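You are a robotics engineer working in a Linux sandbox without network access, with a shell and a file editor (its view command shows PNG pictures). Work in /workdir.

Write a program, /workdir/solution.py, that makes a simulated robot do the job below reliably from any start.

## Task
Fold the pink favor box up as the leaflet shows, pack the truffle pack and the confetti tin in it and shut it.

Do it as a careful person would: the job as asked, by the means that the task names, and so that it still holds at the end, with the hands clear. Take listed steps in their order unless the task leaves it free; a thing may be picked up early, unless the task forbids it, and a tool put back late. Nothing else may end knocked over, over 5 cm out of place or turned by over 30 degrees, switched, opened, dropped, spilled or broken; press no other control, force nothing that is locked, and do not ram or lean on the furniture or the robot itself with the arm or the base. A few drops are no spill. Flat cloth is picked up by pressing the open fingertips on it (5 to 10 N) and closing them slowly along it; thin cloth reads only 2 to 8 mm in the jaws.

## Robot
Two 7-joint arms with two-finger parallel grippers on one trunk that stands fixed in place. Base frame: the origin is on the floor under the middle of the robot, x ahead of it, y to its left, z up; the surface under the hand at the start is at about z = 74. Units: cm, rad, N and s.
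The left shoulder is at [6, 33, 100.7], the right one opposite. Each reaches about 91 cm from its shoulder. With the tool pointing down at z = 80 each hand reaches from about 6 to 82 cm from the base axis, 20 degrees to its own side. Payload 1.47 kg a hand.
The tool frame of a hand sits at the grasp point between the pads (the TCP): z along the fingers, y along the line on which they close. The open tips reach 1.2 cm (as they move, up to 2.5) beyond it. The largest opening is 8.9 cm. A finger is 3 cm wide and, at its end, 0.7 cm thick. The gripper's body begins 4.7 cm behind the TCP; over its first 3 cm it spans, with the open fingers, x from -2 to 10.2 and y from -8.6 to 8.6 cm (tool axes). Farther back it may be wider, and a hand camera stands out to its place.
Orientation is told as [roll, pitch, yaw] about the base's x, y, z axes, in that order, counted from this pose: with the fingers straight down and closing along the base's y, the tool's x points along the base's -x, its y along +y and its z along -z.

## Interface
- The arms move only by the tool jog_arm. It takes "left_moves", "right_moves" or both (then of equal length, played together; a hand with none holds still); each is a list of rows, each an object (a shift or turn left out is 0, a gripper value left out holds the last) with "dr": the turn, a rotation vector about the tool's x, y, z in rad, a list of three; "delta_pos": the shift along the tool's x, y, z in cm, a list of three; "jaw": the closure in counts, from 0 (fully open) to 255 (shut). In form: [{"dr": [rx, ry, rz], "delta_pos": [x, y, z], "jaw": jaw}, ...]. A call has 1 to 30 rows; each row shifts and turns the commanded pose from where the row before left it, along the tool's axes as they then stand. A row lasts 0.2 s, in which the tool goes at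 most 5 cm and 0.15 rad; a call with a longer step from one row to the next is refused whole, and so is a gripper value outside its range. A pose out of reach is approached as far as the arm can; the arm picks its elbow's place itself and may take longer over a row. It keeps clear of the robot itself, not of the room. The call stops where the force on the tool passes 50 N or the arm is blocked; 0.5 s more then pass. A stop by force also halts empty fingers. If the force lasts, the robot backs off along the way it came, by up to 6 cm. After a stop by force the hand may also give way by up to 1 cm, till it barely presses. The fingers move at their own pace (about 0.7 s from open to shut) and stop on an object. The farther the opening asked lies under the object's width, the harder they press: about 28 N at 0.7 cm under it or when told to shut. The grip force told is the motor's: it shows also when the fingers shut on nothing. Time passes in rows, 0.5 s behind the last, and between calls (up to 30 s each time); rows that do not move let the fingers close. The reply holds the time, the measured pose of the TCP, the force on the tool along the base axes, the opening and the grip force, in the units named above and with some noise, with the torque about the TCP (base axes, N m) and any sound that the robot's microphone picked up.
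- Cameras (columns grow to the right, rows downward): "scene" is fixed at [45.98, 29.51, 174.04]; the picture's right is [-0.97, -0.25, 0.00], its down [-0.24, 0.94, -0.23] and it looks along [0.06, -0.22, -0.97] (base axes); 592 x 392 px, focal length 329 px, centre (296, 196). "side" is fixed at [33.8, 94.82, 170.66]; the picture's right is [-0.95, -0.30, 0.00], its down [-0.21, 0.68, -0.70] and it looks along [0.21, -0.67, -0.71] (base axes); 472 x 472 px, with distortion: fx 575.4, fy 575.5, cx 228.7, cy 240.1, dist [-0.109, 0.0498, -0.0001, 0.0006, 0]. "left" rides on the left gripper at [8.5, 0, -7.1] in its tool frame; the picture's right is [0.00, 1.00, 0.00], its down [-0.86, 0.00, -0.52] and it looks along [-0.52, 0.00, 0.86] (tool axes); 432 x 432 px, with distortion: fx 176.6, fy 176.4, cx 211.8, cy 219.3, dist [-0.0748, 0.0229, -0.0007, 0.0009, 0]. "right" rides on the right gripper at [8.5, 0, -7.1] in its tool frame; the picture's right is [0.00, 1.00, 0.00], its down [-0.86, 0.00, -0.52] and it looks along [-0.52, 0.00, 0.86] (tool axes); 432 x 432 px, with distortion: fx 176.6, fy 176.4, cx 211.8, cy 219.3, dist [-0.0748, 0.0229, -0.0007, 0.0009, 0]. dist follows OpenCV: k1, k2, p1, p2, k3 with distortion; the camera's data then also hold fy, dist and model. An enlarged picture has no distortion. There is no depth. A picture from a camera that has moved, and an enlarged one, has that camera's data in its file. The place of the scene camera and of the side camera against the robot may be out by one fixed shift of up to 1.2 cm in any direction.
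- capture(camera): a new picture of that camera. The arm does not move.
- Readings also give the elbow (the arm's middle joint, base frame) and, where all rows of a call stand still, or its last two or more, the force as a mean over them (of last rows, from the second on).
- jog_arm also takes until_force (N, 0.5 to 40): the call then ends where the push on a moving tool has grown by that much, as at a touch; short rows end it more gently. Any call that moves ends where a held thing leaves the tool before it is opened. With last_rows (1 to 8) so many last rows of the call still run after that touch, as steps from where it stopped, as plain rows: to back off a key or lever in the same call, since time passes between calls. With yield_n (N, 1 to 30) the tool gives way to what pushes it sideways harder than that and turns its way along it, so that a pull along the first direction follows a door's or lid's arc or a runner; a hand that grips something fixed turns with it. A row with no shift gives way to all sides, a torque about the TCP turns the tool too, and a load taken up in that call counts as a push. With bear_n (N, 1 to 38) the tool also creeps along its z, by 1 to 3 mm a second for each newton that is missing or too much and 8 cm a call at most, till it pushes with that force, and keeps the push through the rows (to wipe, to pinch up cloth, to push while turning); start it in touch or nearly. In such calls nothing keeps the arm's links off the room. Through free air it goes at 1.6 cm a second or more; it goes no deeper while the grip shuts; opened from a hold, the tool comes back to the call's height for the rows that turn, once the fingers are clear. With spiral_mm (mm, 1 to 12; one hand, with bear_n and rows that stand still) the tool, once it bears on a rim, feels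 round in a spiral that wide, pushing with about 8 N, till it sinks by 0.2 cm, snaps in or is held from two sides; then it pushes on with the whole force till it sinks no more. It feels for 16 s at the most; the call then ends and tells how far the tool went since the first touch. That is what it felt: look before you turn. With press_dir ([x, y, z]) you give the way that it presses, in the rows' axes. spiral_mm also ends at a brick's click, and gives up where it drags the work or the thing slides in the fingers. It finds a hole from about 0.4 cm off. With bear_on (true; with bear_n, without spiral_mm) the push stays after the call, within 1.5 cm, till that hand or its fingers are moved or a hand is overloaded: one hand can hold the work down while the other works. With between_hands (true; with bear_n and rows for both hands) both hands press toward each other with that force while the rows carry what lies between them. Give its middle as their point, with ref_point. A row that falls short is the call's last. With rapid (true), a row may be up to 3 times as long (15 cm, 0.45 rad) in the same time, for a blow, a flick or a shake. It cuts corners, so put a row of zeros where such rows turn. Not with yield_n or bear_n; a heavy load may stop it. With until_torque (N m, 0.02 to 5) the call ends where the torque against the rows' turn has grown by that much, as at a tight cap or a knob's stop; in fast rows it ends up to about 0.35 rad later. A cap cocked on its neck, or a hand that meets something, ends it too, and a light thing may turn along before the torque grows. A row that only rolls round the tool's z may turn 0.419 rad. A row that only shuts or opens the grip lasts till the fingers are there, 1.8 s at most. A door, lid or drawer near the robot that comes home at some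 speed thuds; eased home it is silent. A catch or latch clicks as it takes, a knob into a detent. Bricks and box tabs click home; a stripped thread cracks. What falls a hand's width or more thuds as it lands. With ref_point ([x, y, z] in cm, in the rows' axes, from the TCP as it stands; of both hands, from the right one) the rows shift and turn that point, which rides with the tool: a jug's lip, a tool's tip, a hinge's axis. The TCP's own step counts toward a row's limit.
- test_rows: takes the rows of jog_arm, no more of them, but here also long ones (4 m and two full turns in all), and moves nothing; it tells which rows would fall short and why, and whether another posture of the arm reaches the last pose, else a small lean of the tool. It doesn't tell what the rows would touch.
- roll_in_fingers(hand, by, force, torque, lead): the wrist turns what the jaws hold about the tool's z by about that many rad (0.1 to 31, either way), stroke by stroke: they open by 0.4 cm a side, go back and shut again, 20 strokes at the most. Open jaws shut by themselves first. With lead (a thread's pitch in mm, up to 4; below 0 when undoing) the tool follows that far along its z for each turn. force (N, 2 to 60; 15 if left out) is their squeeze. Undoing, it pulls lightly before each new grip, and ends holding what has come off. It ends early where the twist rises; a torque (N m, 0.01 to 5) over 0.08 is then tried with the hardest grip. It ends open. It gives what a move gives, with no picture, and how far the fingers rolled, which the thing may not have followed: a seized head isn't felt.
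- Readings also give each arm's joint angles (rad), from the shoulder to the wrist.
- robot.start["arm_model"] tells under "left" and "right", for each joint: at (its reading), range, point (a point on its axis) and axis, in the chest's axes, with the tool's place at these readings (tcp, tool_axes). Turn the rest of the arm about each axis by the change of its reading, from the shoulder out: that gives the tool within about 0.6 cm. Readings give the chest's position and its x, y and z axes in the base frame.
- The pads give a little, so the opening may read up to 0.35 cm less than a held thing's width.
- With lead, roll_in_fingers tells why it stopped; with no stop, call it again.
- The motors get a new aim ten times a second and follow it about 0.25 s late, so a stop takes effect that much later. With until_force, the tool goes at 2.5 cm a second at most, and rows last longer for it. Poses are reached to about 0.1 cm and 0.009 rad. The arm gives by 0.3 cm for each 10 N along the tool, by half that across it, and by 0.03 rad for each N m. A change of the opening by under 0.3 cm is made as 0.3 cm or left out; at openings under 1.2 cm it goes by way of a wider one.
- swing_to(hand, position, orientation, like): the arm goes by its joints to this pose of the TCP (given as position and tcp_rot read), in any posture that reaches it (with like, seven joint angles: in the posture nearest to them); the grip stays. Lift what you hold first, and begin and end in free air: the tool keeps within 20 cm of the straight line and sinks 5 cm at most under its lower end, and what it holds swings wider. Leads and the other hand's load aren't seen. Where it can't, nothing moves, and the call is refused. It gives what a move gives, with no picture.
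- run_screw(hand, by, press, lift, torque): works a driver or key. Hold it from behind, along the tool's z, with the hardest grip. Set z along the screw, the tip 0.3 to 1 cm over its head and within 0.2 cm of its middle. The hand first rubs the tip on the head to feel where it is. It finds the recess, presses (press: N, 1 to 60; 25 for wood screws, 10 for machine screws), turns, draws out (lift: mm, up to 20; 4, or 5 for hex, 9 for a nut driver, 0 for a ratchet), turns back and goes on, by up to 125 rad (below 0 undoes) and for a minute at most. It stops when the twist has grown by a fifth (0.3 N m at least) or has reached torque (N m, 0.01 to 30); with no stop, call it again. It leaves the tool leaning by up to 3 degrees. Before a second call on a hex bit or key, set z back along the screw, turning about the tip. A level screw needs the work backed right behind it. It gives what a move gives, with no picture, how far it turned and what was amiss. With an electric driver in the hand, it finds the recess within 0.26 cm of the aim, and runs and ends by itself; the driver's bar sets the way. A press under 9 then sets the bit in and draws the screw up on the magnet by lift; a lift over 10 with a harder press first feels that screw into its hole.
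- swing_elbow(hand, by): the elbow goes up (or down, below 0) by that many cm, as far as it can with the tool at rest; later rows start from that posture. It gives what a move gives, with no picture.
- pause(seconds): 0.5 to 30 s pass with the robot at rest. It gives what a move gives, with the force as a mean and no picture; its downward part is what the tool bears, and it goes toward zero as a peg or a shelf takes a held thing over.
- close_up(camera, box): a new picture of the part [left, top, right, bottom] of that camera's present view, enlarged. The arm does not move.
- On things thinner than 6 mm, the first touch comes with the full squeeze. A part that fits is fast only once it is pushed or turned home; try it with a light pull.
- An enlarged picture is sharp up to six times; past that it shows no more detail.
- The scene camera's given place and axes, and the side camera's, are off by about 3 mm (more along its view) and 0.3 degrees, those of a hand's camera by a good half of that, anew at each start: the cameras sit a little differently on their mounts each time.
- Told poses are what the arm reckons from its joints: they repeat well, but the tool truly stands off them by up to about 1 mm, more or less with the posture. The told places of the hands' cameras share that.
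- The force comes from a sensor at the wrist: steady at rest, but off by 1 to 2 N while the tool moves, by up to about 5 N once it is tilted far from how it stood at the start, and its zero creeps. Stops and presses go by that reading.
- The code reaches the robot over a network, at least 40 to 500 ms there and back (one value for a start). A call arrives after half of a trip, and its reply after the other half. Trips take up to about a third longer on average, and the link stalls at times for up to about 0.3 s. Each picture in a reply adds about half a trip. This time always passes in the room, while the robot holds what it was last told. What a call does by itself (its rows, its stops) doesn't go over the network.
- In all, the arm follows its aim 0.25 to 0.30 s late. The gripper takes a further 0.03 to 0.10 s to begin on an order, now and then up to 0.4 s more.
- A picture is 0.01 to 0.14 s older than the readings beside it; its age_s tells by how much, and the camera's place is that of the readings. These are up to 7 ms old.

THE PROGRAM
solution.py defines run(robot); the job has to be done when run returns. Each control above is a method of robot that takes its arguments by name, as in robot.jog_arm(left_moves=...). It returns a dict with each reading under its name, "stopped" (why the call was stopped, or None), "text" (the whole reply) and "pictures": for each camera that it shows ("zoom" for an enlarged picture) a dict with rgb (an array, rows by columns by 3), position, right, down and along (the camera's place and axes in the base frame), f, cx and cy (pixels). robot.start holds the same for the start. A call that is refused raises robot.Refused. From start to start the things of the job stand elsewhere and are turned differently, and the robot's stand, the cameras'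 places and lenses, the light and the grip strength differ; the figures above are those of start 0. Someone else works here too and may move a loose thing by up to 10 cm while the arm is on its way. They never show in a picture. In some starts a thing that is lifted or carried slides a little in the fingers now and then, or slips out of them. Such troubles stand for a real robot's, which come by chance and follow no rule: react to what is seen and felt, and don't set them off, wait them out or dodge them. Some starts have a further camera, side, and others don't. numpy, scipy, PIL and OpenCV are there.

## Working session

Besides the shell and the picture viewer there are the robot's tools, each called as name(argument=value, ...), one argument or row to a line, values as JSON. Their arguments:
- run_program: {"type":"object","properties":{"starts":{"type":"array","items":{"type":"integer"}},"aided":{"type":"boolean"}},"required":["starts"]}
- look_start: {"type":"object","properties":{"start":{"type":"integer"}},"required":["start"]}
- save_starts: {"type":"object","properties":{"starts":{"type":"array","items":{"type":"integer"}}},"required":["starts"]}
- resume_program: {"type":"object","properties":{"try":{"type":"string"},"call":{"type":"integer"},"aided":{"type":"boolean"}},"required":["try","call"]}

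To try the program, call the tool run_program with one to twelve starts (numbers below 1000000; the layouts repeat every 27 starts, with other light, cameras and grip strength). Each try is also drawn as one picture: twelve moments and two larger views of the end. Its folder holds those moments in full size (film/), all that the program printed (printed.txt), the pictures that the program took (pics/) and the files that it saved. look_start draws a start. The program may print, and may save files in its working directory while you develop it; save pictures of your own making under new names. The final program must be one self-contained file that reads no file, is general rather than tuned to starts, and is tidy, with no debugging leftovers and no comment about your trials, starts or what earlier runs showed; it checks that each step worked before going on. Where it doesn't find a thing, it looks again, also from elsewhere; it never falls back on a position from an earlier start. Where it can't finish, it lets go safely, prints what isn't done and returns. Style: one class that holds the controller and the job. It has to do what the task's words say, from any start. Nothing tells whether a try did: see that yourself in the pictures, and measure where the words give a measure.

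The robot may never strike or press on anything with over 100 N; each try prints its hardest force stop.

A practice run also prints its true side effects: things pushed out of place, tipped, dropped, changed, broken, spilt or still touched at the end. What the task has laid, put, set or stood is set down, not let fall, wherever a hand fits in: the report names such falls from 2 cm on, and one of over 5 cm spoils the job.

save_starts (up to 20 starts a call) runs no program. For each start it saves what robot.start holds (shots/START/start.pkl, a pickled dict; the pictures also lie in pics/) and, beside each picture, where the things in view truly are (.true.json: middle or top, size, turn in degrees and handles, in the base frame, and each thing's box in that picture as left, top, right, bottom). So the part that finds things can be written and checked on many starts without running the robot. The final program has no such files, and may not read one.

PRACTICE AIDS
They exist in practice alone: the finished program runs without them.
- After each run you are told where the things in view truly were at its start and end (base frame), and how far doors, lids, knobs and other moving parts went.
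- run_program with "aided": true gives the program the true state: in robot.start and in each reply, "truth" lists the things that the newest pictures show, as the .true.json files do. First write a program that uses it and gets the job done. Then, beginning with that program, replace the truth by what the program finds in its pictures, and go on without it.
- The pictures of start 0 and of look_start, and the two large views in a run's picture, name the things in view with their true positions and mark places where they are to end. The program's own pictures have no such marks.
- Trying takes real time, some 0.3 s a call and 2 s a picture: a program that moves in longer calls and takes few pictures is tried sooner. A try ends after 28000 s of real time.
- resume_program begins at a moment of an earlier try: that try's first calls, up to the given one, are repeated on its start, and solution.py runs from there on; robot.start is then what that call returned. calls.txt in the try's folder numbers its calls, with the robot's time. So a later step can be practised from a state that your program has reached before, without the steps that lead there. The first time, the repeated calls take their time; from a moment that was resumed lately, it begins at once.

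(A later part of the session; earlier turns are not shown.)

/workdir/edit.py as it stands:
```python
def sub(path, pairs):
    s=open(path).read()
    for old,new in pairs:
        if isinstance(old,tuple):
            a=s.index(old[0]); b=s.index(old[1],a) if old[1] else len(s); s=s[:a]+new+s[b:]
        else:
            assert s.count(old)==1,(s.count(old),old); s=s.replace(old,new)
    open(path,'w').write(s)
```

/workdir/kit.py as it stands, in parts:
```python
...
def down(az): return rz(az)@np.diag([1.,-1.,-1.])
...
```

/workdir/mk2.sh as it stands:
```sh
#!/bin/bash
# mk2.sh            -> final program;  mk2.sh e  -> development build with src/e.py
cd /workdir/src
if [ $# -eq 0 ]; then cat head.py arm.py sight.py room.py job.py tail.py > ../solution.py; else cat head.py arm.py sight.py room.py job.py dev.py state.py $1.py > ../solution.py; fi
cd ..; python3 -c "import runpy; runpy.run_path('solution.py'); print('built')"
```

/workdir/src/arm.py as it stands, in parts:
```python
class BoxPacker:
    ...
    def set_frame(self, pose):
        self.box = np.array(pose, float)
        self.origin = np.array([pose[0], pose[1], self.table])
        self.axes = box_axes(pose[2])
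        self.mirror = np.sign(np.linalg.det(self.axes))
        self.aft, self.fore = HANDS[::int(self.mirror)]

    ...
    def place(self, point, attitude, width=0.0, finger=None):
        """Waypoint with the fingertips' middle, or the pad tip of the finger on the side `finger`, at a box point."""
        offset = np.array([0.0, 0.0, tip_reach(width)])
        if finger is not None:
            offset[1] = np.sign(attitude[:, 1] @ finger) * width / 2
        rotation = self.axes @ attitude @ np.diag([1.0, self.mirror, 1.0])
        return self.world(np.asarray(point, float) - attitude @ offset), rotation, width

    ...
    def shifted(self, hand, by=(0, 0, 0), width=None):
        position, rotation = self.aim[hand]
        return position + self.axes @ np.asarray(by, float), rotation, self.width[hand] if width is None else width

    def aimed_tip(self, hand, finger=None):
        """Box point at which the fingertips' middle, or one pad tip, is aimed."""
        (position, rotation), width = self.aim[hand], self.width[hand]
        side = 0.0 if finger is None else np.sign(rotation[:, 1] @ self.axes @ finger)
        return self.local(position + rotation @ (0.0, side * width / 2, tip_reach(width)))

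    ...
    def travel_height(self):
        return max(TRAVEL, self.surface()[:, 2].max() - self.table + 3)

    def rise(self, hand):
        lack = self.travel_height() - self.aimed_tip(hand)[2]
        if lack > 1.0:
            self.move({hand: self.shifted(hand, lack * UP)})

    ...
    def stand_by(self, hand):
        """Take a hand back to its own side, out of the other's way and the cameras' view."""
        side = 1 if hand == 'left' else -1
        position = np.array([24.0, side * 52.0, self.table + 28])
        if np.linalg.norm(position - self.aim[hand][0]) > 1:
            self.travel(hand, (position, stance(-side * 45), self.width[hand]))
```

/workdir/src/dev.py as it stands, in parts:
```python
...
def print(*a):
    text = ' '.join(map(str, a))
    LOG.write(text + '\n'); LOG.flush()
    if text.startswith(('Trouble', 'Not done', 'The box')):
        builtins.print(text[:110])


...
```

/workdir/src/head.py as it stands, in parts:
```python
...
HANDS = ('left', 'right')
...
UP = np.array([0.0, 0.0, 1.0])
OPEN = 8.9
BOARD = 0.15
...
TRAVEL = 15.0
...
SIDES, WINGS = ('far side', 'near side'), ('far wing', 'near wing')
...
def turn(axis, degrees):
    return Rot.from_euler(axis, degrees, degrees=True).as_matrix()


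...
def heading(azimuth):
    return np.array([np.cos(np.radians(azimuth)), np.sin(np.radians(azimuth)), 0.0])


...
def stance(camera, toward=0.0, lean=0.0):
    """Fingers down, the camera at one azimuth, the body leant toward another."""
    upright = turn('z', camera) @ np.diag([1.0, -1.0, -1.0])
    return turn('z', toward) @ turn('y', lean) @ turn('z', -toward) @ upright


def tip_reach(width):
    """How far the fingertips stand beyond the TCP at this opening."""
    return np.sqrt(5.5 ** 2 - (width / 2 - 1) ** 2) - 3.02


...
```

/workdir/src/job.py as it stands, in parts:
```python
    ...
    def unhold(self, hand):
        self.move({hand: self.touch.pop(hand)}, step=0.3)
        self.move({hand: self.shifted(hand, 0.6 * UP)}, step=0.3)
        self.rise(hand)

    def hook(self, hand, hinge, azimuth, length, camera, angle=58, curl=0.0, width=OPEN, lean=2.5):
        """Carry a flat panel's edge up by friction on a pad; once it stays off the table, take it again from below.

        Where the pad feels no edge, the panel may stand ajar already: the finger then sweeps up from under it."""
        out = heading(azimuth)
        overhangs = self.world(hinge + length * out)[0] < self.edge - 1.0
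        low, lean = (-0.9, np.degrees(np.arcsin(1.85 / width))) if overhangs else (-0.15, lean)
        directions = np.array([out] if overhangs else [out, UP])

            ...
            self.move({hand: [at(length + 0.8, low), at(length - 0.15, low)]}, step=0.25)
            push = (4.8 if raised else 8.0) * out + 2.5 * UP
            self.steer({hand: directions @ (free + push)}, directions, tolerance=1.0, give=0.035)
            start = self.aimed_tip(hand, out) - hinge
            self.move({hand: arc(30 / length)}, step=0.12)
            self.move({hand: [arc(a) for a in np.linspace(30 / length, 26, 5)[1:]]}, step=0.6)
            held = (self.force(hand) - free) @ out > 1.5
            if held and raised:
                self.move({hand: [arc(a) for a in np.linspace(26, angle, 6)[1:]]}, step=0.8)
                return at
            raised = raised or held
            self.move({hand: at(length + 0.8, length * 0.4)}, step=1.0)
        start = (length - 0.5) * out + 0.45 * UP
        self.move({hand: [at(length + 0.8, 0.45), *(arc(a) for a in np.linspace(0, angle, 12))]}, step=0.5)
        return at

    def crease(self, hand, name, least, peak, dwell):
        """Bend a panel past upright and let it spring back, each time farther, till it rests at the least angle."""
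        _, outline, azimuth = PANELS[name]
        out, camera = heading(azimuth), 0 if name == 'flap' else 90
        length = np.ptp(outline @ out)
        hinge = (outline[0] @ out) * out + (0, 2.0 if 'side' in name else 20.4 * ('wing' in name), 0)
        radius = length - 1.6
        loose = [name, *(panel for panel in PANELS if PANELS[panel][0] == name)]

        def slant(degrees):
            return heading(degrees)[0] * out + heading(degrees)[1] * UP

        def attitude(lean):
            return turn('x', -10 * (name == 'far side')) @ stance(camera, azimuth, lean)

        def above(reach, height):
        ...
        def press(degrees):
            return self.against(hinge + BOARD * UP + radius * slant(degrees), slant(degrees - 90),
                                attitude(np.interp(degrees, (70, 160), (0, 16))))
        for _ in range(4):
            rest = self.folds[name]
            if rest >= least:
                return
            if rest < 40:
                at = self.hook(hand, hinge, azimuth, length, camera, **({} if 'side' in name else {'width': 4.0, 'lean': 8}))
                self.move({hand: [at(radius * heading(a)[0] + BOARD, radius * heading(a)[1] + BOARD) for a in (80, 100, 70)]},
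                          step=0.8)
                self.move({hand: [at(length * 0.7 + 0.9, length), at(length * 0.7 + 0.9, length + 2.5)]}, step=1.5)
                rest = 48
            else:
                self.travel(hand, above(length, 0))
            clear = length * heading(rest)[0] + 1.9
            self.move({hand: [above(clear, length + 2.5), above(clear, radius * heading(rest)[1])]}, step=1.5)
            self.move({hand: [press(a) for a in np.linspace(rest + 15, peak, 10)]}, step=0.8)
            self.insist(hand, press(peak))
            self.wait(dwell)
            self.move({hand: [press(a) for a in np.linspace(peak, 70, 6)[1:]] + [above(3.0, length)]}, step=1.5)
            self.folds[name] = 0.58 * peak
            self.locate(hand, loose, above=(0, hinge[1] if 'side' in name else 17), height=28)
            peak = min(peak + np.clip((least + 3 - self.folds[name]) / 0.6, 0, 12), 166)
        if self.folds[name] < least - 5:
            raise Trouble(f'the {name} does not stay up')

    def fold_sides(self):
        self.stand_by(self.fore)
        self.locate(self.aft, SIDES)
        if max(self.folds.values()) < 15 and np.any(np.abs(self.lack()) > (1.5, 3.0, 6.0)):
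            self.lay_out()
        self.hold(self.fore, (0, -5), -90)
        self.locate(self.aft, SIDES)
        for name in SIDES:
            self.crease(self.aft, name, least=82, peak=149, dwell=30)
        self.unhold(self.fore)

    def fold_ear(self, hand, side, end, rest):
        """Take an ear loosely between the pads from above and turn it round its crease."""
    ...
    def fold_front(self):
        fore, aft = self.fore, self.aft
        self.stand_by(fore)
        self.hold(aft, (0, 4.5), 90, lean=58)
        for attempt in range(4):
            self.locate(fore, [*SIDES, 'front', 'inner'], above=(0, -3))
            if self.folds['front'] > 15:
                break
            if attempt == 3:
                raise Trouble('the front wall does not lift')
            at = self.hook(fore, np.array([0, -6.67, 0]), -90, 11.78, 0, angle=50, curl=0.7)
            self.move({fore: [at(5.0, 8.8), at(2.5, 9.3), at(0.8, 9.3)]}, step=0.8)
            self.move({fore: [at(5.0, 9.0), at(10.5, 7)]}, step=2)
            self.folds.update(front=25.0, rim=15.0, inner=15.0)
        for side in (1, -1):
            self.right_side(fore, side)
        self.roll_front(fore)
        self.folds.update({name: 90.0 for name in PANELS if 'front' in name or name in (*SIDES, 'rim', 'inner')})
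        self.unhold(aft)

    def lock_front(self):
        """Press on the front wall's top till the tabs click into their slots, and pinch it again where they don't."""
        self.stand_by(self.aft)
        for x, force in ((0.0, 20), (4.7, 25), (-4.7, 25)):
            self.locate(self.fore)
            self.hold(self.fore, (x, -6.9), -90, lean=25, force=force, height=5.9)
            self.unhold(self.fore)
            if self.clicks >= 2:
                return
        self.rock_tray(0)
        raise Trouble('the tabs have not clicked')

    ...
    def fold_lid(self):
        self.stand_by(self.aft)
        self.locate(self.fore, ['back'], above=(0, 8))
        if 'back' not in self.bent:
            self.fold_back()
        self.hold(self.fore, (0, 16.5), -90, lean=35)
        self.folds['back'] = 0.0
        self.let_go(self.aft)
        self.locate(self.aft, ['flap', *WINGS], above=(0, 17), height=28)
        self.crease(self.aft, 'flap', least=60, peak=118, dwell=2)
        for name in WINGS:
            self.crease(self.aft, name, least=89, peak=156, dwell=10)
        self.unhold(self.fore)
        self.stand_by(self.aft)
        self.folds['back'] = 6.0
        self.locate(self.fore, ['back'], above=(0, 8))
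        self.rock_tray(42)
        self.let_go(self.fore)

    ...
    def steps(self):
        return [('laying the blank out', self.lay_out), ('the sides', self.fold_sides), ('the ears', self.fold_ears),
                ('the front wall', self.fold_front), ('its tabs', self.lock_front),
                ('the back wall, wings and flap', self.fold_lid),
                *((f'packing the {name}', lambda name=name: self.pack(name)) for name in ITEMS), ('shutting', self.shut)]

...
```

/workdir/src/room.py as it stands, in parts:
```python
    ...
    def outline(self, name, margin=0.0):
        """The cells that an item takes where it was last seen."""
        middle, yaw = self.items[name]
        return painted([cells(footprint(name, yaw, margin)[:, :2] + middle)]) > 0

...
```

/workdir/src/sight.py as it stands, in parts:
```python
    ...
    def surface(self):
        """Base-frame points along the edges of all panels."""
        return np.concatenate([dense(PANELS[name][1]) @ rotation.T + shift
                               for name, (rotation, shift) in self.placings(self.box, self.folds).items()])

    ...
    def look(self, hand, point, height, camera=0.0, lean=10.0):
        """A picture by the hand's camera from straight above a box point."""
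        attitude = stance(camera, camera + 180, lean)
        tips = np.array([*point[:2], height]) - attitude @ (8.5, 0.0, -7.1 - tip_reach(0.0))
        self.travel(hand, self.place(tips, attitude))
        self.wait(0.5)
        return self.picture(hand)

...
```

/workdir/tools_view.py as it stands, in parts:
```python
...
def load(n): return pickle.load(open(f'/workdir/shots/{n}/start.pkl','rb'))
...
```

```bash
cd /workdir && cat src/sight.py src/room.py src/tail.py; ls runs | tail -20; nproc
```

```text
    # Seeing the box

    def picture(self, camera):
        return self.prepared(camera, self.note(self.robot.capture(camera=camera))['pictures'][camera])

    @staticmethod
    def prepared(camera, picture):
        rgb = cv2.GaussianBlur(np.asarray(picture['rgb'], np.float32), (0, 0), 0.6)
        return {**picture, 'camera': camera, 'rgb': rgb, 'position': np.array(picture['position'], float),
                'axes': np.array([picture['right'], picture['down'], picture['along']], float).T}

    def mounted(self, picture, mount=None):
        """The picture with its camera's place corrected for how it sits on its mount."""
        mount = self.mounts[picture['camera']] if mount is None else mount
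        return {**picture, 'position': picture['position'] + picture['axes'] @ mount[:3],
                'axes': picture['axes'] @ Rot.from_rotvec(mount[3:], degrees=True).as_matrix()}

    def top_view(self, picture, height):
        rows, columns = np.indices(MAP_SHAPE) / MAP_SCALE
        points = np.stack([rows + MAP_CORNER[0], columns + MAP_CORNER[1], np.full(MAP_SHAPE, self.table + height)], -1)
        return sample(picture['rgb'], project(self.mounted(picture), points)[0])

    @staticmethod
    def pinkness(rgb):
        """Red and blue over green, against the brightness; overexposed red counts as pink."""
        r, g, b = np.moveaxis(rgb, -1, 0)
        return (0.8 * r + 0.2 * np.minimum(b, r) - g) / (r + g + 30) + 0.06 * np.clip((r - 238) / 14, 0, 1)

    def placings(self, pose, folds):
        """For each panel, the rotation and shift that take its flat points to the base frame."""
        placings = {'base': (box_axes(pose[2]), np.array([pose[0], pose[1], self.table]))}
        for name, (parent, outline, azimuth) in PANELS.items():
            if parent:
                spin = Rot.from_rotvec(heading(azimuth - 90) * folds[name], degrees=True).as_matrix()
                rotation, shift = placings[parent]
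                placings[name] = rotation @ spin, shift + rotation @ (outline[0] - spin @ outline[0])
        return placings

    def surface(self):
        """Base-frame points along the edges of all panels."""
        return np.concatenate([dense(PANELS[name][1]) @ rotation.T + shift
                               for name, (rotation, shift) in self.placings(self.box, self.folds).items()])

    def faces(self, picture, placings):
        """For each panel, the flat outline of the face that it turns to the camera, and that face's pixels."""
        faces = {}
        for name, (rotation, shift) in placings.items():
            outline = PANELS[name][1]
            outline = outline + BOARD * UP * np.sign((picture['position'] - shift - rotation @ outline[0]) @ rotation[:, 2])
            outline = dense(outline)
            faces[name] = outline, *project(picture, outline @ rotation.T + shift)
        return faces

    def contour(self, picture, placings, reach):
        """Points on the model's silhouette, each with the nearest place across it where the picture's pink ends."""
        picture = self.mounted(picture)
        faces = self.faces(picture, placings)
        cover = painted([pixels for _, pixels, _ in faces.values()], picture['rgb'].shape[:2]).astype(np.float32)
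        names = np.concatenate([[name] * len(face[0]) for name, face in faces.items()])
        flat, pixels, depth = (np.concatenate(part) for part in zip(*faces.values()))
        before, after = (np.concatenate([unit(k * (np.roll(p, -k, 0) - p)) for _, p, _ in faces.values()]) for k in (-1, 1))
        normal = after[:, ::-1] * (1, -1)
        size = depth / picture['f']
        probe = np.maximum(0.45 / size, 2.0)[:, None, None] * normal[:, None] * [[-1], [1]]
        inner, outer = sample(cover, pixels[:, None] + probe).T
        normal *= np.sign(inner - outer)[:, None]
        keep = (np.abs(inner - outer) > 0.9) & ((before * after).sum(1) > 0.97) & (depth > 4)
        if not keep.any():
            return None
        names, flat, pixels, normal, size = (a[keep] for a in (names, flat, pixels, normal, size))

        span = np.maximum(reach / size, 2.0)
        steps = np.linspace(-1, 1, 61) * (span + 3)[:, None]
        colours = sample(picture['rgb'], pixels[:, None] + steps[..., None] * normal[:, None])
        lag = np.ceil(2.2 / (steps[:, 1] - steps[:, 0])).astype(int)[:, None]
        rows, columns = np.indices(steps.shape)
        inside, outside = colours[rows, np.maximum(columns - lag, 0)], colours[rows, np.minimum(columns + lag, 60)]
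        level = ((colours - (inside + outside) / 2) * unit(inside - outside)).sum(-1)
        paler = self.pinkness(outside) < 0.6 * self.pinkness(inside) - 0.02
        darker = (outside[..., 0] < 0.8 * inside[..., 0]) & (reach < 0.7)
        falls = ((level > 0) & (np.roll(level, -1, 1) <= 0) & (np.abs(steps) < span[:, None]) & (paler | darker)
                 & (np.linalg.norm(inside - outside, axis=-1) > 25) & (self.pinkness(inside) > 0.025))
        nearest = np.where(falls, np.abs(steps), np.inf).argmin(1)
        rows = np.flatnonzero(falls.any(1))
        a, b = level[rows, nearest[rows]], level[rows, nearest[rows] + 1]
        offset = steps[rows, nearest[rows]] + a / (a - b) * (steps[rows, 1] - steps[rows, 0])
        return {'names': names[rows], 'flat': flat[rows], 'normal': normal[rows], 'size': size[rows],
                'seen': pixels[rows] + offset[:, None] * normal[rows], 'asked': len(names)}

    def fit(self, pictures, loose=(), reaches=(1.2, 0.8, 0.5, 0.3), calibrate=False):
        """Match the model's pose, its loose folds and, if asked, the mounts; gives the share of the silhouette met."""
        cameras = sorted({picture['camera'] for picture in pictures}) if calibrate else []
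        prior = np.r_[self.box, [self.folds[name] for name in loose], np.zeros(6 * len(cameras))]
        spread = np.r_[1.0, 1.0, 3.0, [10.0] * len(loose),
                       [v for camera in cameras for v in [0.2 if camera in HANDS else 0.8] * 3 + [0.25] * 3]]

        def unpack(values):
            folds = {**self.folds, **dict(zip(loose, values[3:]))}
            return values[:3], folds, {**self.mounts, **dict(zip(cameras, values[3 + len(loose):].reshape(-1, 6)))}

        def misses(values):
            pose, folds, mounts = unpack(values)
            placings, result = self.placings(pose, folds), []
            for picture, found in matches:
                points = found['flat'].copy()
                for name, rows in found['rows'].items():
                    points[rows] = points[rows] @ placings[name][0].T + placings[name][1]
                pixels = project(self.mounted(picture, mounts[picture['camera']]), points)[0]
                result.append(((pixels - found['seen']) * found['normal']).sum(1) * found['size'])
            return np.concatenate(result)

        values = prior.copy()
        for reach in reaches:
            pose, folds, self.mounts = unpack(values)
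            matches = [(picture, self.contour(picture, self.placings(pose, folds), reach)) for picture in pictures]
            matches = [(picture, found) for picture, found in matches if found and len(found['names'])]
            if sum(len(found['names']) for _, found in matches) < 25:
                return 0.0
            for _, found in matches:
                found['rows'] = {name: found['names'] == name for name in set(found['names'])}
            noise = 3 * np.hypot(0.05, 0.4 * np.concatenate([found['size'] for _, found in matches]))
            for _ in range(3):
                miss = misses(values)
                slopes = np.stack([(misses(values + 0.01 * e) - miss) / 0.01 for e in np.eye(len(values))], 1)
                weight = 1 / (1 + (miss / (0.4 * reach)) ** 2) ** 2 / noise ** 2
                firmness = slopes.T @ (slopes * weight[:, None]) + np.diag(spread ** -2.0)
                values = values - np.linalg.solve(firmness, slopes.T @ (weight * miss) + (values - prior) / spread ** 2)
        pose, self.folds, self.mounts = unpack(values)
        self.set_frame(pose)
        return (np.abs(misses(values)) < max(0.6 * reaches[-1], 0.3)).sum() / sum(found['asked'] for _, found in matches)

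    def gauge(self, picture, name):
        """Set one fold to the angle, near or far from the expected one, at which the model best covers the pink."""
        picture = self.mounted(picture)
        pink = np.clip((self.pinkness(picture['rgb']) - 0.015) / 0.03, -1, 1) * (picture['rgb'].max(-1) > 45)
        pixel_area = (np.linalg.norm(picture['position'] - self.origin) / picture['f']) ** 2

        def merit(angle):
            faces = self.faces(picture, self.placings(self.box, {**self.folds, name: angle}))
            cover = painted([pixels for _, pixels, _ in faces.values()], pink.shape)
            return (cover * pink).sum() * pixel_area - 0.06 * abs(angle - self.folds[name])
        self.folds[name] = max([self.folds[name], *range(-48 * ('ear' in name.split()), 111, 6)], key=merit)

    def search(self, picture, yaws):
        """Find the box anywhere in the top view by its pink footprint."""
        height = 3.0 if any(self.folds.values()) else 0.3
        pink = np.nan_to_num(self.pinkness(self.top_view(picture, height)))
        score = np.clip((pink - 0.045) / 0.02, -1, 1).astype(np.float32)[::2, ::2]
        best = -np.inf, None
        for yaw in yaws:
            placings = self.placings((0, 0, yaw), self.folds)
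            outlines = [(PANELS[name][1] @ rotation.T + shift)[:, 1::-1] for name, (rotation, shift) in placings.items()]
            shape = painted([(outline + 33) * MAP_SCALE / 2 for outline in outlines], (33 * MAP_SCALE + 1,) * 2)
            rim = cv2.dilate(shape, np.ones((7, 7), np.uint8)) - shape
            match = cv2.filter2D(score, -1, (shape - 1.0 * rim).astype(np.float32), borderType=cv2.BORDER_CONSTANT)
            cell = np.unravel_index(match.argmax(), match.shape)
            best = max(best, (match.max(), (*(MAP_CORNER + np.array(cell) * 2 / MAP_SCALE), yaw)))
        self.set_frame(best[1])

    def look(self, hand, point, height, camera=0.0, lean=10.0):
        """A picture by the hand's camera from straight above a box point."""
        attitude = stance(camera, camera + 180, lean)
        tips = np.array([*point[:2], height]) - attitude @ (8.5, 0.0, -7.1 - tip_reach(0.0))
        self.travel(hand, self.place(tips, attitude))
        self.wait(0.5)
        return self.picture(hand)

    def overviews(self):
        """Pictures of the whole table, one after the other: by the scene camera, then by each hand."""
        for hand in HANDS:
            self.stand_by(hand)
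        yield self.picture('scene')
        for hand, y in zip(HANDS, (18.0, -18.0)):
            picture = self.look(hand, self.local(np.array([50.0, y, 0.0])), 40, self.azimuth(0.0), 30)
            self.stand_by(hand)
            yield picture

    def find_box(self, yaws):
        former = self.box
        for picture in self.overviews():
            self.search(picture, yaws)
            if self.fit([picture], reaches=(2.5, 2.0, 1.2, 0.8, 0.5)) > 0.45:
                return picture
        self.set_frame(former)
        raise Trouble('the box was not found')

    def locate(self, hand, loose=(), above=(0, 4), height=30, lean=10):
        """Look at the box and measure its pose and the loose folds; search for it where it has moved."""
        former = self.box, dict(self.folds)
        for attempt in range(3):
            picture = self.look(hand, np.add(above, (-3 * (attempt == 2), 0)), height, lean=lean)
            for searched in (False, True):
                if searched:
                    self.search(picture, former[0][2] + np.arange(-40, 41, 4.0))
                self.fit([picture], reaches=(2.0, 1.2, 0.8))
                for name in loose:
                    self.gauge(picture, name)
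                if self.fit([picture], loose) > (0.45 if self.touch else 0.55):
                    if self.touch and np.linalg.norm((self.box - former[0]) * (1, 1, 0.25)) > 2.5:
                        raise Trouble('the box has moved')
                    return picture
                self.set_frame(former[0])
                self.folds = dict(former[1])
            if attempt == 0 and not self.touch:
                self.find_box(former[0][2] + np.arange(-60, 61, 4.0))
                former = self.box, former[1]
        raise Trouble('the box does not look as it should')

    # Seeing the table and the items

    def shade(self, picture, height):
        """The cells of the top view at this height in which the picture shows the box."""
        eye = self.mounted(picture)['position']
        outlines = [PANELS[name][1] @ rotation.T + shift
                    for name, (rotation, shift) in self.placings(self.box, self.folds).items()]
        return painted([cells(eye + (outline - eye) * (eye[2] - self.table - height) / (eye[2] - outline[:, 2:]))
                        for outline in outlines]) > 0

    def contrast(self, picture, height):
        """Top views of how unlike the bare table the picture is (from about 1 on: something else) and how much lighter."""
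        around = spaced(self.shade(picture, 0.0))
        flat = np.log(self.top_view(picture, 0.0) + 10)
        bare = (self.bare if self.bare.any() else around < 6) & (around > 1) & np.isfinite(flat[..., 0])
        if bare.sum() < 500:
            return np.full((2, *MAP_SHAPE), np.nan)
        tones = flat[bare]
        tones = tones[tones[:, 1] - tones[:, 0] >= np.percentile(tones[:, 1] - tones[:, 0], 30)]
        tone = np.log(self.top_view(picture, height) + 10) - np.median(tones, 0)
        light = tone.mean(-1)
        tint = np.linalg.norm(tone - light[..., None], axis=-1)
        return np.hypot(tint / 0.09, np.maximum(light / 0.45, -light)), light

    def ground(self, middle):
        """How high the box's floor or open lid lies under a base-frame place; 0 beside them."""
        x, y, _ = self.local(np.array([*middle, 0]))
        rise = max(y - BACK_CREASE[1], 0) * np.tan(np.radians(np.clip(self.folds['back'], 0, 40)))
        return FLOOR + rise if abs(x) < 8.5 and -6.5 < y < 24 else 0.0

    def spot(self, picture, name, height=0.0):
        """Whether the picture shows an item lying at this height, and the likeliest place and turn for it."""
        top = height + ITEMS[name][2]
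        rgb = np.nan_to_num(self.top_view(picture, top))
        r, g, b = np.moveaxis(rgb / (rgb.sum(-1, keepdims=True) + 45), -1, 0)
        shade, redness = self.shade(picture, top), r - g - np.abs(b - g) / 2
        unlike, lighter = np.nan_to_num(self.contrast(picture, top))
        thing = np.clip((lighter - 0.25) / 0.35 if name == TIN else (unlike - 0.7) / 0.6, 0, 1)
        thing *= 1 - (spaced(shade) < 1) * np.clip(redness / 0.02, 0, 1)
        inside = (spaced(~shade) > 0.7) & rgb.any(-1)
        if height and inside.any():
            thing[inside] = np.clip(2.5 - redness[inside] / np.median(redness[inside]) / 0.3, 0, 1)
            if name == TIN:
                thing[inside] *= np.clip(((g - b)[inside] - np.median((g - b)[inside]) - 0.003) / 0.008, 0, 1)
        best, size = (-np.inf,), (16 * MAP_SCALE + 1,) * 2
        for yaw in np.arange(-90, 90, 180 if name == TIN else 6):
            core, body, gap, outer = (painted([(footprint(name, yaw, margin)[:, 1::-1] + 8) * MAP_SCALE], size)
                                      for margin in (-0.7, -0.1, 0.2, 1.0))
            core, brim, body, around = (mask / mask.sum() for mask in (core, body - core, body, outer - gap))
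            colour = cv2.filter2D(g - b, -1, 3 * (brim - core) if name == TIN else around - body)
            match = cv2.filter2D(thing, -1, body - around) + np.minimum(6 * colour, 0.35)
            best = max(best, (match.max(), np.unravel_index(match.argmax(), MAP_SHAPE), yaw))
        score, middle, yaw = best[0], MAP_CORNER + np.array(best[1]) / MAP_SCALE, best[2]
        for _ in range(3):
            moments = cv2.moments(thing * painted([cells(footprint(name, yaw, 0.4)[:, :2] + middle)]))
            middle = MAP_CORNER + np.array([moments['m01'], moments['m10']]) / max(moments['m00'], 1) / MAP_SCALE
            yaw = np.degrees(np.arctan2(2 * moments['mu11'], moments['mu02'] - moments['mu20'])) / 2
        return score > (0.95 if name == TIN else 0.75), middle, 0.0 if name == TIN else yaw

    def outline(self, name, margin=0.0):
        """The cells that an item takes where it was last seen."""
        middle, yaw = self.items[name]
        return painted([cells(footprint(name, yaw, margin)[:, :2] + middle)]) > 0

    def chart(self, picture):
        """Add to the map of the bare table what this picture shows of it, or what only the box and the items hide."""
        plain = ndimage.binary_opening(self.contrast(picture, 0.0)[0] < 1.0, iterations=2)
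        hidden = spaced(self.shade(picture, 0.0)) < 1.0
        for name in self.items:
            hidden |= self.outline(name, 1.5)
        x, y = np.indices(MAP_SHAPE) / MAP_SCALE + MAP_CORNER[:, None, None]
        if not self.bare.any():
            ahead = np.abs(y - self.box[1]) < 28
            self.edge = x[np.argmax((plain & ahead).sum(1) > 0.6 * (~hidden & ahead).sum(1) + 10), 0]
            band = (x > self.edge + 2) & (x < self.edge + 32)
            self.end = y[0, np.flatnonzero((plain & band).sum(0) > 0.6 * (~hidden & band).sum(0) + 10)[-1]]
        patches = ndimage.label((self.bare | plain | hidden) & (x > self.edge) & (y < self.end))[0]
        self.bare = patches == np.bincount(patches[patches > 0]).argmax()

    def clearance(self):
        """For each cell, how far off the nearest of the other things on the table stands."""
        x, y = np.indices(MAP_SHAPE) / MAP_SCALE + MAP_CORNER[:, None, None]
        things = ndimage.binary_opening(~self.bare & (x > self.edge + 2.5) & (y < self.end - 2.5), iterations=2)
        return spaced(things) - spaced(~things) - 0.7

    def nearer_hand(self, point=None):
        """The hand on whose side a base-frame point, or else the box, lies; the other is taken out of its way."""
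        left = (self.world((0, 4, 0)) if point is None else point)[1] > 0
        self.stand_by(HANDS[int(left)])
        return HANDS[int(not left)]

    def find(self, name):
        """Look closely at an item where it was last seen, else search for it; gives the hand that is over it."""
        def guesses():
            if name in self.items:
                yield self.items[name][0]
            for picture in self.overviews():
                yield self.spot(picture, name)[1]
        for middle in guesses():
            for _ in range(2):
                hand = self.nearer_hand(middle)
                middle = np.clip(middle, (self.edge, -55), (82, 55))
                picture = self.look(hand, self.local(np.array([*middle, 0])), 26, self.azimuth(0.0), 20)
                seen, *self.items[name] = self.spot(picture, name, self.ground(middle))
                if not seen:
                    del self.items[name]
                    break
                if np.linalg.norm(self.items[name][0] - middle) < 3:
                    self.chart(picture)
                    return hand
                middle = self.items[name][0]
        raise Trouble(f'the {name} was not found')

    def survey(self):
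        """Find the blank and the items, and map the table."""
        overview = self.find_box(np.arange(-178, 180, 4.0))
        near = self.locate(self.nearer_hand())
        self.fit([overview, near], reaches=(2.0, 1.2, 0.8, 0.5), calibrate=True)
        for name in ITEMS:
            seen, *place = self.spot(overview, name)
            if seen:
                self.items[name] = place
        self.chart(overview)
        for name in ITEMS:
            self.find(name)


def run(robot):
    BoxPacker(robot).run()
052_start20
053_start0
053_start12
053_start21
053_start4
053_start6
053_start9
054_start1
054_start11
054_start13
054_start14
054_start2
054_start5
054_start7
054_start8
055_start0
056_start0
057_start0
058_start4
059_start4
2
```

```bash
cd /workdir && cat > clear.py <<'EOF'
import runpy, sys, pickle, numpy as np, subprocess, inspect
from scipy.spatial import cKDTree, ConvexHull
src=''.join(open(f'src/{n}.py').read() for n in ('head','arm','sight','room','job'))
exec(src)
start=pickle.load(open('shots/0/start.pkl','rb'))
def boxpts(x0,x1,y0,y1,b0,b1,s=0.5):
    g=np.stack(np.meshgrid(*[np.linspace(a,b,int((b-a)/s)+2) for a,b in ((x0,x1),(y0,y1),(-b1,-b0))]),-1).reshape(-1,3)
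    lo,hi=g.min(0),g.max(0)
    return g[(np.isclose(g,lo)|np.isclose(g,hi)).any(1)]
def cloud(w):
    pts=[];tr=tip_reach(w)
    for b in np.arange(0,7,0.5):
        out=np.interp(b,(0,0.5,4.5,6,7.2),(0.7+w/2,1.3+w/2,4.2+w/2,4.2+w/2,5.1))
        for s in(-1,1):
            for y in np.linspace(w/2,out,6):
                for x in (-1.7,0,1.7): pts.append((x,s*y,tr-b))
    t0=tip_reach(0)
    P=[np.array(pts),boxpts(-2.5,3.8,-5.1,5.1,7.2,10)+(0,0,t0),boxpts(-5.5,10.7,-2.2,2.2,9,12.5)+(0,0,t0)]
    P.append(np.array([(4.7*np.cos(a),4.7*np.sin(a),t0-b) for a in np.linspace(0,6.28,40) for b in np.arange(10,31,0.7)]))
    lab=np.concatenate([[n]*len(p) for n,p in zip(('finger','body','camera','wrist'),P)])
    return np.concatenate(P),lab
class R:
    start=start
    Refused=KeyError
class Fake(BoxPacker):
    def check(self):
        C={}
        for h in HANDS:
            p,l=cloud(self.width[h]); C[h]=(p@self.aim[h][1].T+self.aim[h][0],l)
        d,i=cKDTree(C[self.fore][0]).query(C[self.aft][0],distance_upper_bound=8)
        k=d.argmin()
        if d[k]<self.worst[0]: self.worst=(d[k],'fore '+C[self.fore][1][i[k]],'aft '+C[self.aft][1][k],self.aimed_tip(self.fore).round(1),self.aimed_tip(self.aft).round(1))
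    def move(self,paths,step=4,twist=.14,carrying=False,**o):
        self.worst=(8,)
        paths={h:p if isinstance(p,list) else [p] for h,p in paths.items()}
        for i in range(max(map(len,paths.values()))):
            old={h:self.shifted(h) for h in paths}
            for t in (0.33,0.66,1):
                for h,p in paths.items():
                    (p0,r0,w0),(p1,r1,w1)=old[h],p[min(i,len(p)-1)]
                    self.aim[h]=p0+t*(p1-p0),r0@Rot.from_rotvec(t*Rot.from_matrix(r0.T@r1).as_rotvec()).as_matrix(); self.width[h]=w0+t*(w1-w0)
                self.check()
        if self.worst[0]<LIM:
            st=inspect.stack(); print('  %.1f'%self.worst[0],*self.worst[1:],' < '.join(f'{f.function}:{f.lineno}' for f in st[1:3]))
        return o.get('until_force')==3
    def travel(self,hand,w):
        self.rise(hand)
        position, rotation, width = w
        tips = position[2] + rotation[2, 2] * tip_reach(width) - self.table
        self.aim[hand]=position + UP * max(self.travel_height() - tips, 0.0),rotation; self.width[hand]=width
        self.worst=(8,); self.check()
        if self.worst[0]<LIM:
            st=inspect.stack(); print('  %.1f'%self.worst[0],*self.worst[1:],'travel',' < '.join(f'{f.function}:{f.lineno}' for f in st[1:3]))
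    def wait(self,s): pass
    def steer(self,*a,**k): self.pushed=True
    def insist(self,*a): pass
    def picture(self,c): pass
    def opening(self,h): return 0.8
    def force(self,h):
        return np.zeros(3)
    def lack(self): return np.zeros(3)
    def locate(self,hand,loose=(),above=(0,4),height=30,lean=10):
        self.look(hand,above,height,lean=lean)
        for n in loose:
            if self.folds[n]>40: self.folds[n]=90.
    def is_shut(self,h): return True
LIM=float(sys.argv[1]) if len(sys.argv)>1 else 3
for pose in ((57,0,0),(52.3,0,0)):
    j=Fake(R); j.edge=40 if pose[0]>55 else 42.5; j.set_frame(pose); j.clicks=2
    print('=====',pose)
    for t,s in j.steps():
        if t.startswith(('lay','pack')): continue
        print(t); s()
EOF
python3 clear.py 3.5 2>&1 | cut -c1-150 | uniq | head -90
```

```text
===== (57, 0, 0)
the sides
  3.3 fore camera aft camera [ 0.  -5.  -0.5] [7.  2.  4.9] hook:961 < crease:990
  1.5 fore camera aft camera [ 0.  -5.  -0.5] [3.6 2.  4.4] crease:991 < fold_sides:1017
  3.2 fore camera aft camera [ 0.  -5.  -0.5] [6.9 2.  4.8] crease:993 < fold_sides:1017
  3.3 fore camera aft camera [ 0.  -5.  -0.5] [-7.   2.   4.9] hook:961 < crease:990
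  1.5 fore camera aft camera [ 0.  -5.  -0.5] [-3.6  2.   4.4] crease:991 < fold_sides:1017
  3.2 fore camera aft camera [ 0.  -5.  -0.5] [-6.9  2.   4.8] crease:993 < fold_sides:1017
  2.9 fore camera aft body [ 0. -5. 10.] [-6.7  2.  17.2] rise:354 < unhold:926
the ears
the front wall
  1.5 fore finger aft camera [ 0.  -3.   9.5] [ 0.   4.5 -0.5] fold_front:1104 < <module>:73
  2.6 fore finger aft camera [ 0.  -4.4  9.4] [ 0.   4.5 -0.5] fold_front:1105 < <module>:73
its tabs
the back wall, wings and flap
  3.3 fore camera aft finger [ 0.  16.5 -0.5] [-6.7 17.  17.2] travel look:542 < locate:63
  2.9 fore camera aft finger [ 0.  16.5 -0.5] [ 0.  28.3  5.8] hook:946 < crease:990
  3.1 fore camera aft body [ 0.  16.5 -0.5] [ 0.  26.9  2.2] hook:953 < crease:990
  1.0 fore camera aft body [ 0.  16.5 -0.5] [ 0.  25.   4.2] hook:961 < crease:990
  0.1 fore camera aft wrist [ 0.  16.5 -0.5] [ 0.  22.3  3.6] crease:991 < fold_lid:1167
  0.9 fore camera aft body [ 0.  16.5 -0.5] [ 0.  24.9  4. ] crease:993 < fold_lid:1167
  2.7 fore camera aft finger [ 0.  16.5 -0.5] [ 0.  27.9  7.5] crease:998 < fold_lid:1167
  0.8 fore camera aft body [ 0.  16.5 -0.5] [ 0.  24.4  2.1] crease:999 < fold_lid:1167
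  0.9 fore camera aft body [ 0.  16.5 -0.5] [ 0.  24.6  2.2] crease:1002 < fold_lid:1167
  3.4 fore camera aft finger [ 0.  16.5 -0.5] [ 0.  27.6  8.2] rise:354 < travel:47
  3.3 fore camera aft finger [ 0.  16.5 -0.5] [-6.7 17.  17.2] travel look:542 < locate:63
  3.1 fore body aft body [ 0.  16.5 -0.5] [11.  20.4  0.1] hook:948 < crease:990
  3.1 fore body aft body [ 0.  16.5 -0.5] [11.  20.4  0.3] hook:952 < crease:990
  3.2 fore body aft body [ 0.  16.5 -0.5] [10.9 20.4  0.8] hook:953 < crease:990
  3.2 fore body aft finger [ 0.  16.5 -0.5] [11.  20.4  2.2] hook:959 < crease:990
  3.5 fore body aft finger [ 0.  16.5 -0.5] [11.9 20.4  1.9] hook:946 < crease:990
  3.1 fore body aft body [ 0.  16.5 -0.5] [11.  20.4  0.1] hook:948 < crease:990
  3.1 fore body aft body [ 0.  16.5 -0.5] [11.  20.4  0.3] hook:952 < crease:990
  3.2 fore body aft body [ 0.  16.5 -0.5] [10.9 20.4  0.8] hook:953 < crease:990
  3.2 fore body aft finger [ 0.  16.5 -0.5] [11.  20.4  2.2] hook:959 < crease:990
  3.5 fore body aft finger [ 0.  16.5 -0.5] [11.9 20.4  1.9] hook:946 < crease:990
  3.1 fore body aft body [ 0.  16.5 -0.5] [11.  20.4  0.1] hook:948 < crease:990
  3.1 fore body aft body [ 0.  16.5 -0.5] [11.  20.4  0.3] hook:952 < crease:990
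  3.2 fore body aft body [ 0.  16.5 -0.5] [10.9 20.4  0.8] hook:953 < crease:990
  3.2 fore body aft finger [ 0.  16.5 -0.5] [11.  20.4  2.2] hook:959 < crease:990
  3.5 fore body aft finger [ 0.  16.5 -0.5] [11.9 20.4  1.9] hook:946 < crease:990
  3.1 fore body aft body [ 0.  16.5 -0.5] [11.  20.4  0.1] hook:948 < crease:990
  3.1 fore body aft body [ 0.  16.5 -0.5] [11.  20.4  0.3] hook:952 < crease:990
  3.2 fore body aft body [ 0.  16.5 -0.5] [10.9 20.4  0.8] hook:953 < crease:990
  3.2 fore body aft finger [ 0.  16.5 -0.5] [11.  20.4  2.2] hook:959 < crease:990
  1.3 fore camera aft finger [ 0.  16.5 -0.5] [ 8.5 20.4  4.3] hook:961 < crease:990
  0.1 fore camera aft body [ 0.  16.5 -0.5] [ 6.2 20.4  3.7] crease:991 < fold_lid:1169
  1.3 fore camera aft finger [ 0.  16.5 -0.5] [ 8.5 20.4  4.1] crease:993 < fold_lid:1169
  0.8 fore camera aft body [ 0.  16.5 -0.5] [ 5.6 20.4  1.5] crease:999 < fold_lid:1169
  0.9 fore camera aft body [ 0.  16.5 -0.5] [ 5.9 20.4  1.8] crease:1002 < fold_lid:1169
  3.3 fore camera aft finger [ 0.  16.5 -0.5] [-6.7 17.  17.2] travel look:542 < locate:63
  3.1 fore body aft body [ 0.  16.5 -0.5] [-11.   20.4   0.1] hook:948 < crease:990
  3.1 fore body aft body [ 0.  16.5 -0.5] [-11.   20.4   0.3] hook:952 < crease:990
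  3.2 fore body aft body [ 0.  16.5 -0.5] [-10.9  20.4   0.8] hook:953 < crease:990
  3.2 fore body aft finger [ 0.  16.5 -0.5] [-11.   20.4   2.2] hook:959 < crease:990
  3.5 fore body aft finger [ 0.  16.5 -0.5] [-11.9  20.4   1.9] hook:946 < crease:990
  3.1 fore body aft body [ 0.  16.5 -0.5] [-11.   20.4   0.1] hook:948 < crease:990
  3.1 fore body aft body [ 0.  16.5 -0.5] [-11.   20.4   0.3] hook:952 < crease:990
  3.2 fore body aft body [ 0.  16.5 -0.5] [-10.9  20.4   0.8] hook:953 < crease:990
  3.2 fore body aft finger [ 0.  16.5 -0.5] [-11.   20.4   2.2] hook:959 < crease:990
  3.5 fore body aft finger [ 0.  16.5 -0.5] [-11.9  20.4   1.9] hook:946 < crease:990
  3.1 fore body aft body [ 0.  16.5 -0.5] [-11.   20.4   0.1] hook:948 < crease:990
  3.1 fore body aft body [ 0.  16.5 -0.5] [-11.   20.4   0.3] hook:952 < crease:990
  3.2 fore body aft body [ 0.  16.5 -0.5] [-10.9  20.4   0.8] hook:953 < crease:990
  3.2 fore body aft finger [ 0.  16.5 -0.5] [-11.   20.4   2.2] hook:959 < crease:990
  3.5 fore body aft finger [ 0.  16.5 -0.5] [-11.9  20.4   1.9] hook:946 < crease:990
  3.1 fore body aft body [ 0.  16.5 -0.5] [-11.   20.4   0.1] hook:948 < crease:990
  3.1 fore body aft body [ 0.  16.5 -0.5] [-11.   20.4   0.3] hook:952 < crease:990
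  3.2 fore body aft body [ 0.  16.5 -0.5] [-10.9  20.4   0.8] hook:953 < crease:990
  3.2 fore body aft finger [ 0.  16.5 -0.5] [-11.   20.4   2.2] hook:959 < crease:990
  1.3 fore camera aft finger [ 0.  16.5 -0.5] [-8.5 20.4  4.3] hook:961 < crease:990
  0.1 fore camera aft body [ 0.  16.5 -0.5] [-6.2 20.4  3.7] crease:991 < fold_lid:1169
  1.3 fore camera aft finger [ 0.  16.5 -0.5] [-8.5 20.4  4.1] crease:993 < fold_lid:1169
  0.8 fore camera aft body [ 0.  16.5 -0.5] [-5.6 20.4  1.5] crease:999 < fold_lid:1169
  0.9 fore camera aft body [ 0.  16.5 -0.5] [-5.9 20.4  1.8] crease:1002 < fold_lid:1169
  3.3 fore camera aft finger [ 0.  16.5 -0.5] [-6.7 17.  17.2] travel look:542 < locate:63
  3.2 fore camera aft finger [ 0.  16.5 -0.2] [-6.7 17.  17.2] unhold:924 < fold_lid:1170
  3.0 fore camera aft finger [ 0.  16.5  0.4] [-6.7 17.  17.2] unhold:925 < fold_lid:1170
  0.1 fore camera aft camera [ 0.  16.5 15. ] [-6.7 17.  17.2] rise:354 < unhold:926
shutting
===== (52.3, 0, 0)
the sides
  3.3 fore camera aft camera [ 0.  -5.  -0.5] [7.  2.  4.9] hook:961 < crease:990
  1.5 fore camera aft camera [ 0.  -5.  -0.5] [3.6 2.  4.4] crease:991 < fold_sides:1017
  3.2 fore camera aft camera [ 0.  -5.  -0.5] [6.9 2.  4.8] crease:993 < fold_sides:1017
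  1.8 fore camera aft camera [ 0.  -5.  -0.5] [-3.7  2.   5.2] crease:991 < fold_sides:1017
  2.9 fore camera aft body [ 0. -5. 10.] [-6.7  2.  17.2] rise:354 < unhold:926
the ears
the front wall
  1.5 fore finger aft camera [ 0.  -3.   9.5] [ 0.   4.5 -0.5] fold_front:1104 < <module>:73
```

```bash
cd /workdir && cp -r src src_059 && python3 - <<'EOF'
from edit import sub
sub('src/job.py', [
("""        out, camera = heading(azimuth), 0 if name == 'flap' else 90
        length = np.ptp(outline @ out)
        hinge = (outline[0] @ out) * out + (0, 2.0 if 'side' in name else 20.4 * ('wing' in name), 0)
""","""        out, camera = heading(azimuth), 0 if name == 'flap' else 90
        length = np.ptp(outline @ out)
        hinge = (outline[0] @ out) * out + (0, 2.0 if name in SIDES else 20.4 * (name in WINGS), 0)
"""),
("""            return turn('x', -10 * (name == 'far side')) @ stance(camera, azimuth, lean)
""","""            return turn('x', -10 if name in SIDES else -22) @ stance(camera, azimuth, lean)

        def behind(point):
            return self.place(hinge + point, attitude(3 if name in SIDES else 8), 4.0, out)
"""),
(("                at = self.hook(hand, hinge, azimuth, length, camera, **(", "                rest = 48\n"),
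"""                self.hook(hand, hinge, azimuth, length, camera, **({} if name in SIDES else {'width': 4.0, 'lean': 8}))
                self.move({hand: [behind(radius * slant(a) + BOARD * (out + UP)) for a in (65, 80, 100, 70)]}, step=0.8)
                self.move({hand: [behind((0.7 * length + 0.9) * out + (length + z) * UP) for z in (0, 2.5)]}, step=1.5)
                rest = 48
"""),
("camera, angle=58, curl=0.0, width=OPEN, lean=2.5):","camera, curl=0.0, width=OPEN, lean=2.5):"),
("np.linspace(26, angle, 6)","np.linspace(26, 50, 6)"),
("np.linspace(0, angle, 12)","np.linspace(0, 50, 12)"),
("11.78, 0, angle=50, curl=0.7)","11.78, 0, curl=0.7)"),
("above=(0, hinge[1] if 'side' in name else 17), height=28)","above=(0, 2 if name in SIDES else 17))"),
("['flap', *WINGS], above=(0, 17), height=28)","['flap', *WINGS], above=(0, 17))"),
("""least=82, peak=149, dwell=30)
        self.unhold""","""least=82, peak=149, dwell=30)
        self.stand_by(self.aft)
        self.unhold"""),
("""        self.unhold(self.fore)
        self.stand_by(self.aft)
        self.folds['back'] = 6.0""","""        self.stand_by(self.aft)
        self.unhold(self.fore)
        self.folds['back'] = 6.0"""),
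])
sub('src/arm.py', [("""        return max(TRAVEL, self.surface()[:, 2].max() - self.table + 3)""",
"""        \"\"\"Above the box, and above the camera of a hand that holds it down.\"\"\"
        return max(TRAVEL + 4 * bool(self.touch), self.surface()[:, 2].max() - self.table + 3)""")])
sub('clear.py',[("""        self.aim[hand]=position + UP * max(self.travel_height() - tips, 0.0),rotation; self.width[hand]=width
        self.worst=(8,); self.check()
""","""        p1=position + UP * max(self.travel_height() - tips, 0.0); p0,r0=self.aim[hand]; self.worst=(8,)
        for t in np.linspace(0,1,12):
            self.aim[hand]=p0+t*(p1-p0),r0@Rot.from_rotvec(t*Rot.from_matrix(r0.T@rotation).as_rotvec()).as_matrix(); self.check()
        self.width[hand]=width; self.check()
"""),("            st=inspect.stack(); print('  %.1f'%self.worst[0],*self.worst[1:],' <","            st=inspect.stack(); print('  %.1f'%self.worst[0],*self.worst[1:],' <")])
EOF
grep -n "rest = 48" src/job.py; python3 clear.py 2.8 2>&1 | cut -c1-150 | awk '!s[$0]++' | head -60
```

```text
285:                rest = 48
286:                rest = 48
===== (57, 0, 0)
the sides
the ears
the front wall
  1.5 fore finger aft camera [ 0.  -3.   9.5] [ 0.   4.5 -0.5] fold_front:1109 < <module>:75
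  2.6 fore finger aft camera [ 0.  -4.4  9.4] [ 0.   4.5 -0.5] fold_front:1110 < <module>:75
its tabs
the back wall, wings and flap
  2.8 fore camera aft finger [ 0.  16.5 -0.5] [ 0.  28.3  7.2] hook:947 < crease:994
  1.5 fore camera aft body [ 0.  16.5 -0.5] [ 0.  25.5  3.9] hook:962 < crease:994
  0.4 fore camera aft finger [ 0.  16.5 -0.5] [ 0.  22.5  4.4] crease:995 < fold_lid:1172
  2.3 fore camera aft finger [ 0.  16.5 -0.5] [ 0.  25.2  4.7] crease:996 < fold_lid:1172
  1.8 fore camera aft finger [ 0.  16.5 -0.5] [ 9.  20.4  4. ] hook:962 < crease:994
  1.4 fore camera aft body [ 0.  16.5 -0.5] [ 6.2 20.5  3.7] crease:995 < fold_lid:1174
  2.6 fore camera aft body [ 0.  16.5 -0.5] [ 8.5 20.5  4.1] crease:996 < fold_lid:1174
  1.0 fore camera aft body [ 0.  16.5 -0.5] [ 6.5 18.9  3.1] crease:1003 < fold_lid:1174
  1.1 fore camera aft body [ 0.  16.5 -0.5] [ 6.4 18.9  2.9] crease:1006 < fold_lid:1174
  1.8 fore camera aft finger [ 0.  16.5 -0.5] [-9.  20.4  4. ] hook:962 < crease:994
  1.4 fore camera aft body [ 0.  16.5 -0.5] [-6.2 20.5  3.7] crease:995 < fold_lid:1174
  2.6 fore camera aft body [ 0.  16.5 -0.5] [-8.5 20.5  4.1] crease:996 < fold_lid:1174
  1.0 fore camera aft body [ 0.  16.5 -0.5] [-6.5 18.9  3.1] crease:1003 < fold_lid:1174
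  1.1 fore camera aft body [ 0.  16.5 -0.5] [-6.4 18.9  2.9] crease:1006 < fold_lid:1174
shutting
===== (52.3, 0, 0)
```

```bash
cd /workdir && python3 - <<'EOF'
from edit import sub
sub('src/job.py', [
("""                rest = 48
                rest = 48
""","""                rest = 48
"""),
("""        hinge = (outline[0] @ out) * out + (0, 2.0 if name in SIDES else 20.4 * (name in WINGS), 0)
""","""        along, tilt = (2.0, 10) if name in SIDES else (21.3, 25) if name in WINGS else (0.0, 35)
        hinge = (outline[0] @ out) * out + (0, along, 0)
"""),
("turn('x', -10 if name in SIDES else -22) @","turn('x', -tilt) @"),
("attitude(3 if name in SIDES else 8), 4.0, out)","attitude(3 if name in SIDES else 12), 3.0, out)"),
("""                self.hook(hand, hinge, azimuth, length, camera, **({} if name in SIDES else {'width': 4.0, 'lean': 8}))
""","""                jaws = {} if name in SIDES else {'width': 4.0, 'lean': 8}
                self.hook(hand, hinge - (0, 0.9 * (name in WINGS), 0), azimuth, length, camera, **jaws)
"""),
])
EOF
python3 clear.py 2.8 2>&1 | cut -c1-150 | awk '!s[$0]++' | head -60
```

```text
===== (57, 0, 0)
the sides
the ears
the front wall
  1.5 fore finger aft camera [ 0.  -3.   9.5] [ 0.   4.5 -0.5] fold_front:1110 < <module>:75
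  2.6 fore finger aft camera [ 0.  -4.4  9.4] [ 0.   4.5 -0.5] fold_front:1111 < <module>:75
its tabs
the back wall, wings and flap
  2.8 fore camera aft finger [ 0.  16.5 -0.5] [ 0.  28.3  7.2] hook:947 < crease:996
  1.5 fore camera aft body [ 0.  16.5 -0.5] [ 0.  25.5  3.9] hook:962 < crease:996
  2.2 fore camera aft finger [ 0.  16.5 -0.5] [ 0.  25.3  3.9] crease:997 < fold_lid:1173
  1.8 fore camera aft finger [ 0.  16.5 -0.5] [ 9.  20.4  4. ] hook:962 < crease:996
  2.4 fore camera aft finger [ 0.  16.5 -0.5] [ 8.8 20.7  3.7] crease:997 < fold_lid:1175
  1.7 fore camera aft body [ 0.  16.5 -0.5] [ 7.  19.8  3.5] crease:1004 < fold_lid:1175
  1.7 fore camera aft body [ 0.  16.5 -0.5] [ 7.2 19.8  3.7] crease:1007 < fold_lid:1175
  1.8 fore camera aft finger [ 0.  16.5 -0.5] [-9.  20.4  4. ] hook:962 < crease:996
  2.4 fore camera aft finger [ 0.  16.5 -0.5] [-8.8 20.7  3.7] crease:997 < fold_lid:1175
  1.7 fore camera aft body [ 0.  16.5 -0.5] [-7.  19.8  3.5] crease:1004 < fold_lid:1175
  1.7 fore camera aft body [ 0.  16.5 -0.5] [-7.2 19.8  3.7] crease:1007 < fold_lid:1175
shutting
===== (52.3, 0, 0)
  2.7 fore camera aft body [ 0.  16.5 -0.5] [-6.3 21.4  3.7] crease:997 < fold_lid:1175
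```

```bash
cd /workdir && ./mk2.sh e
```

```text
built
```

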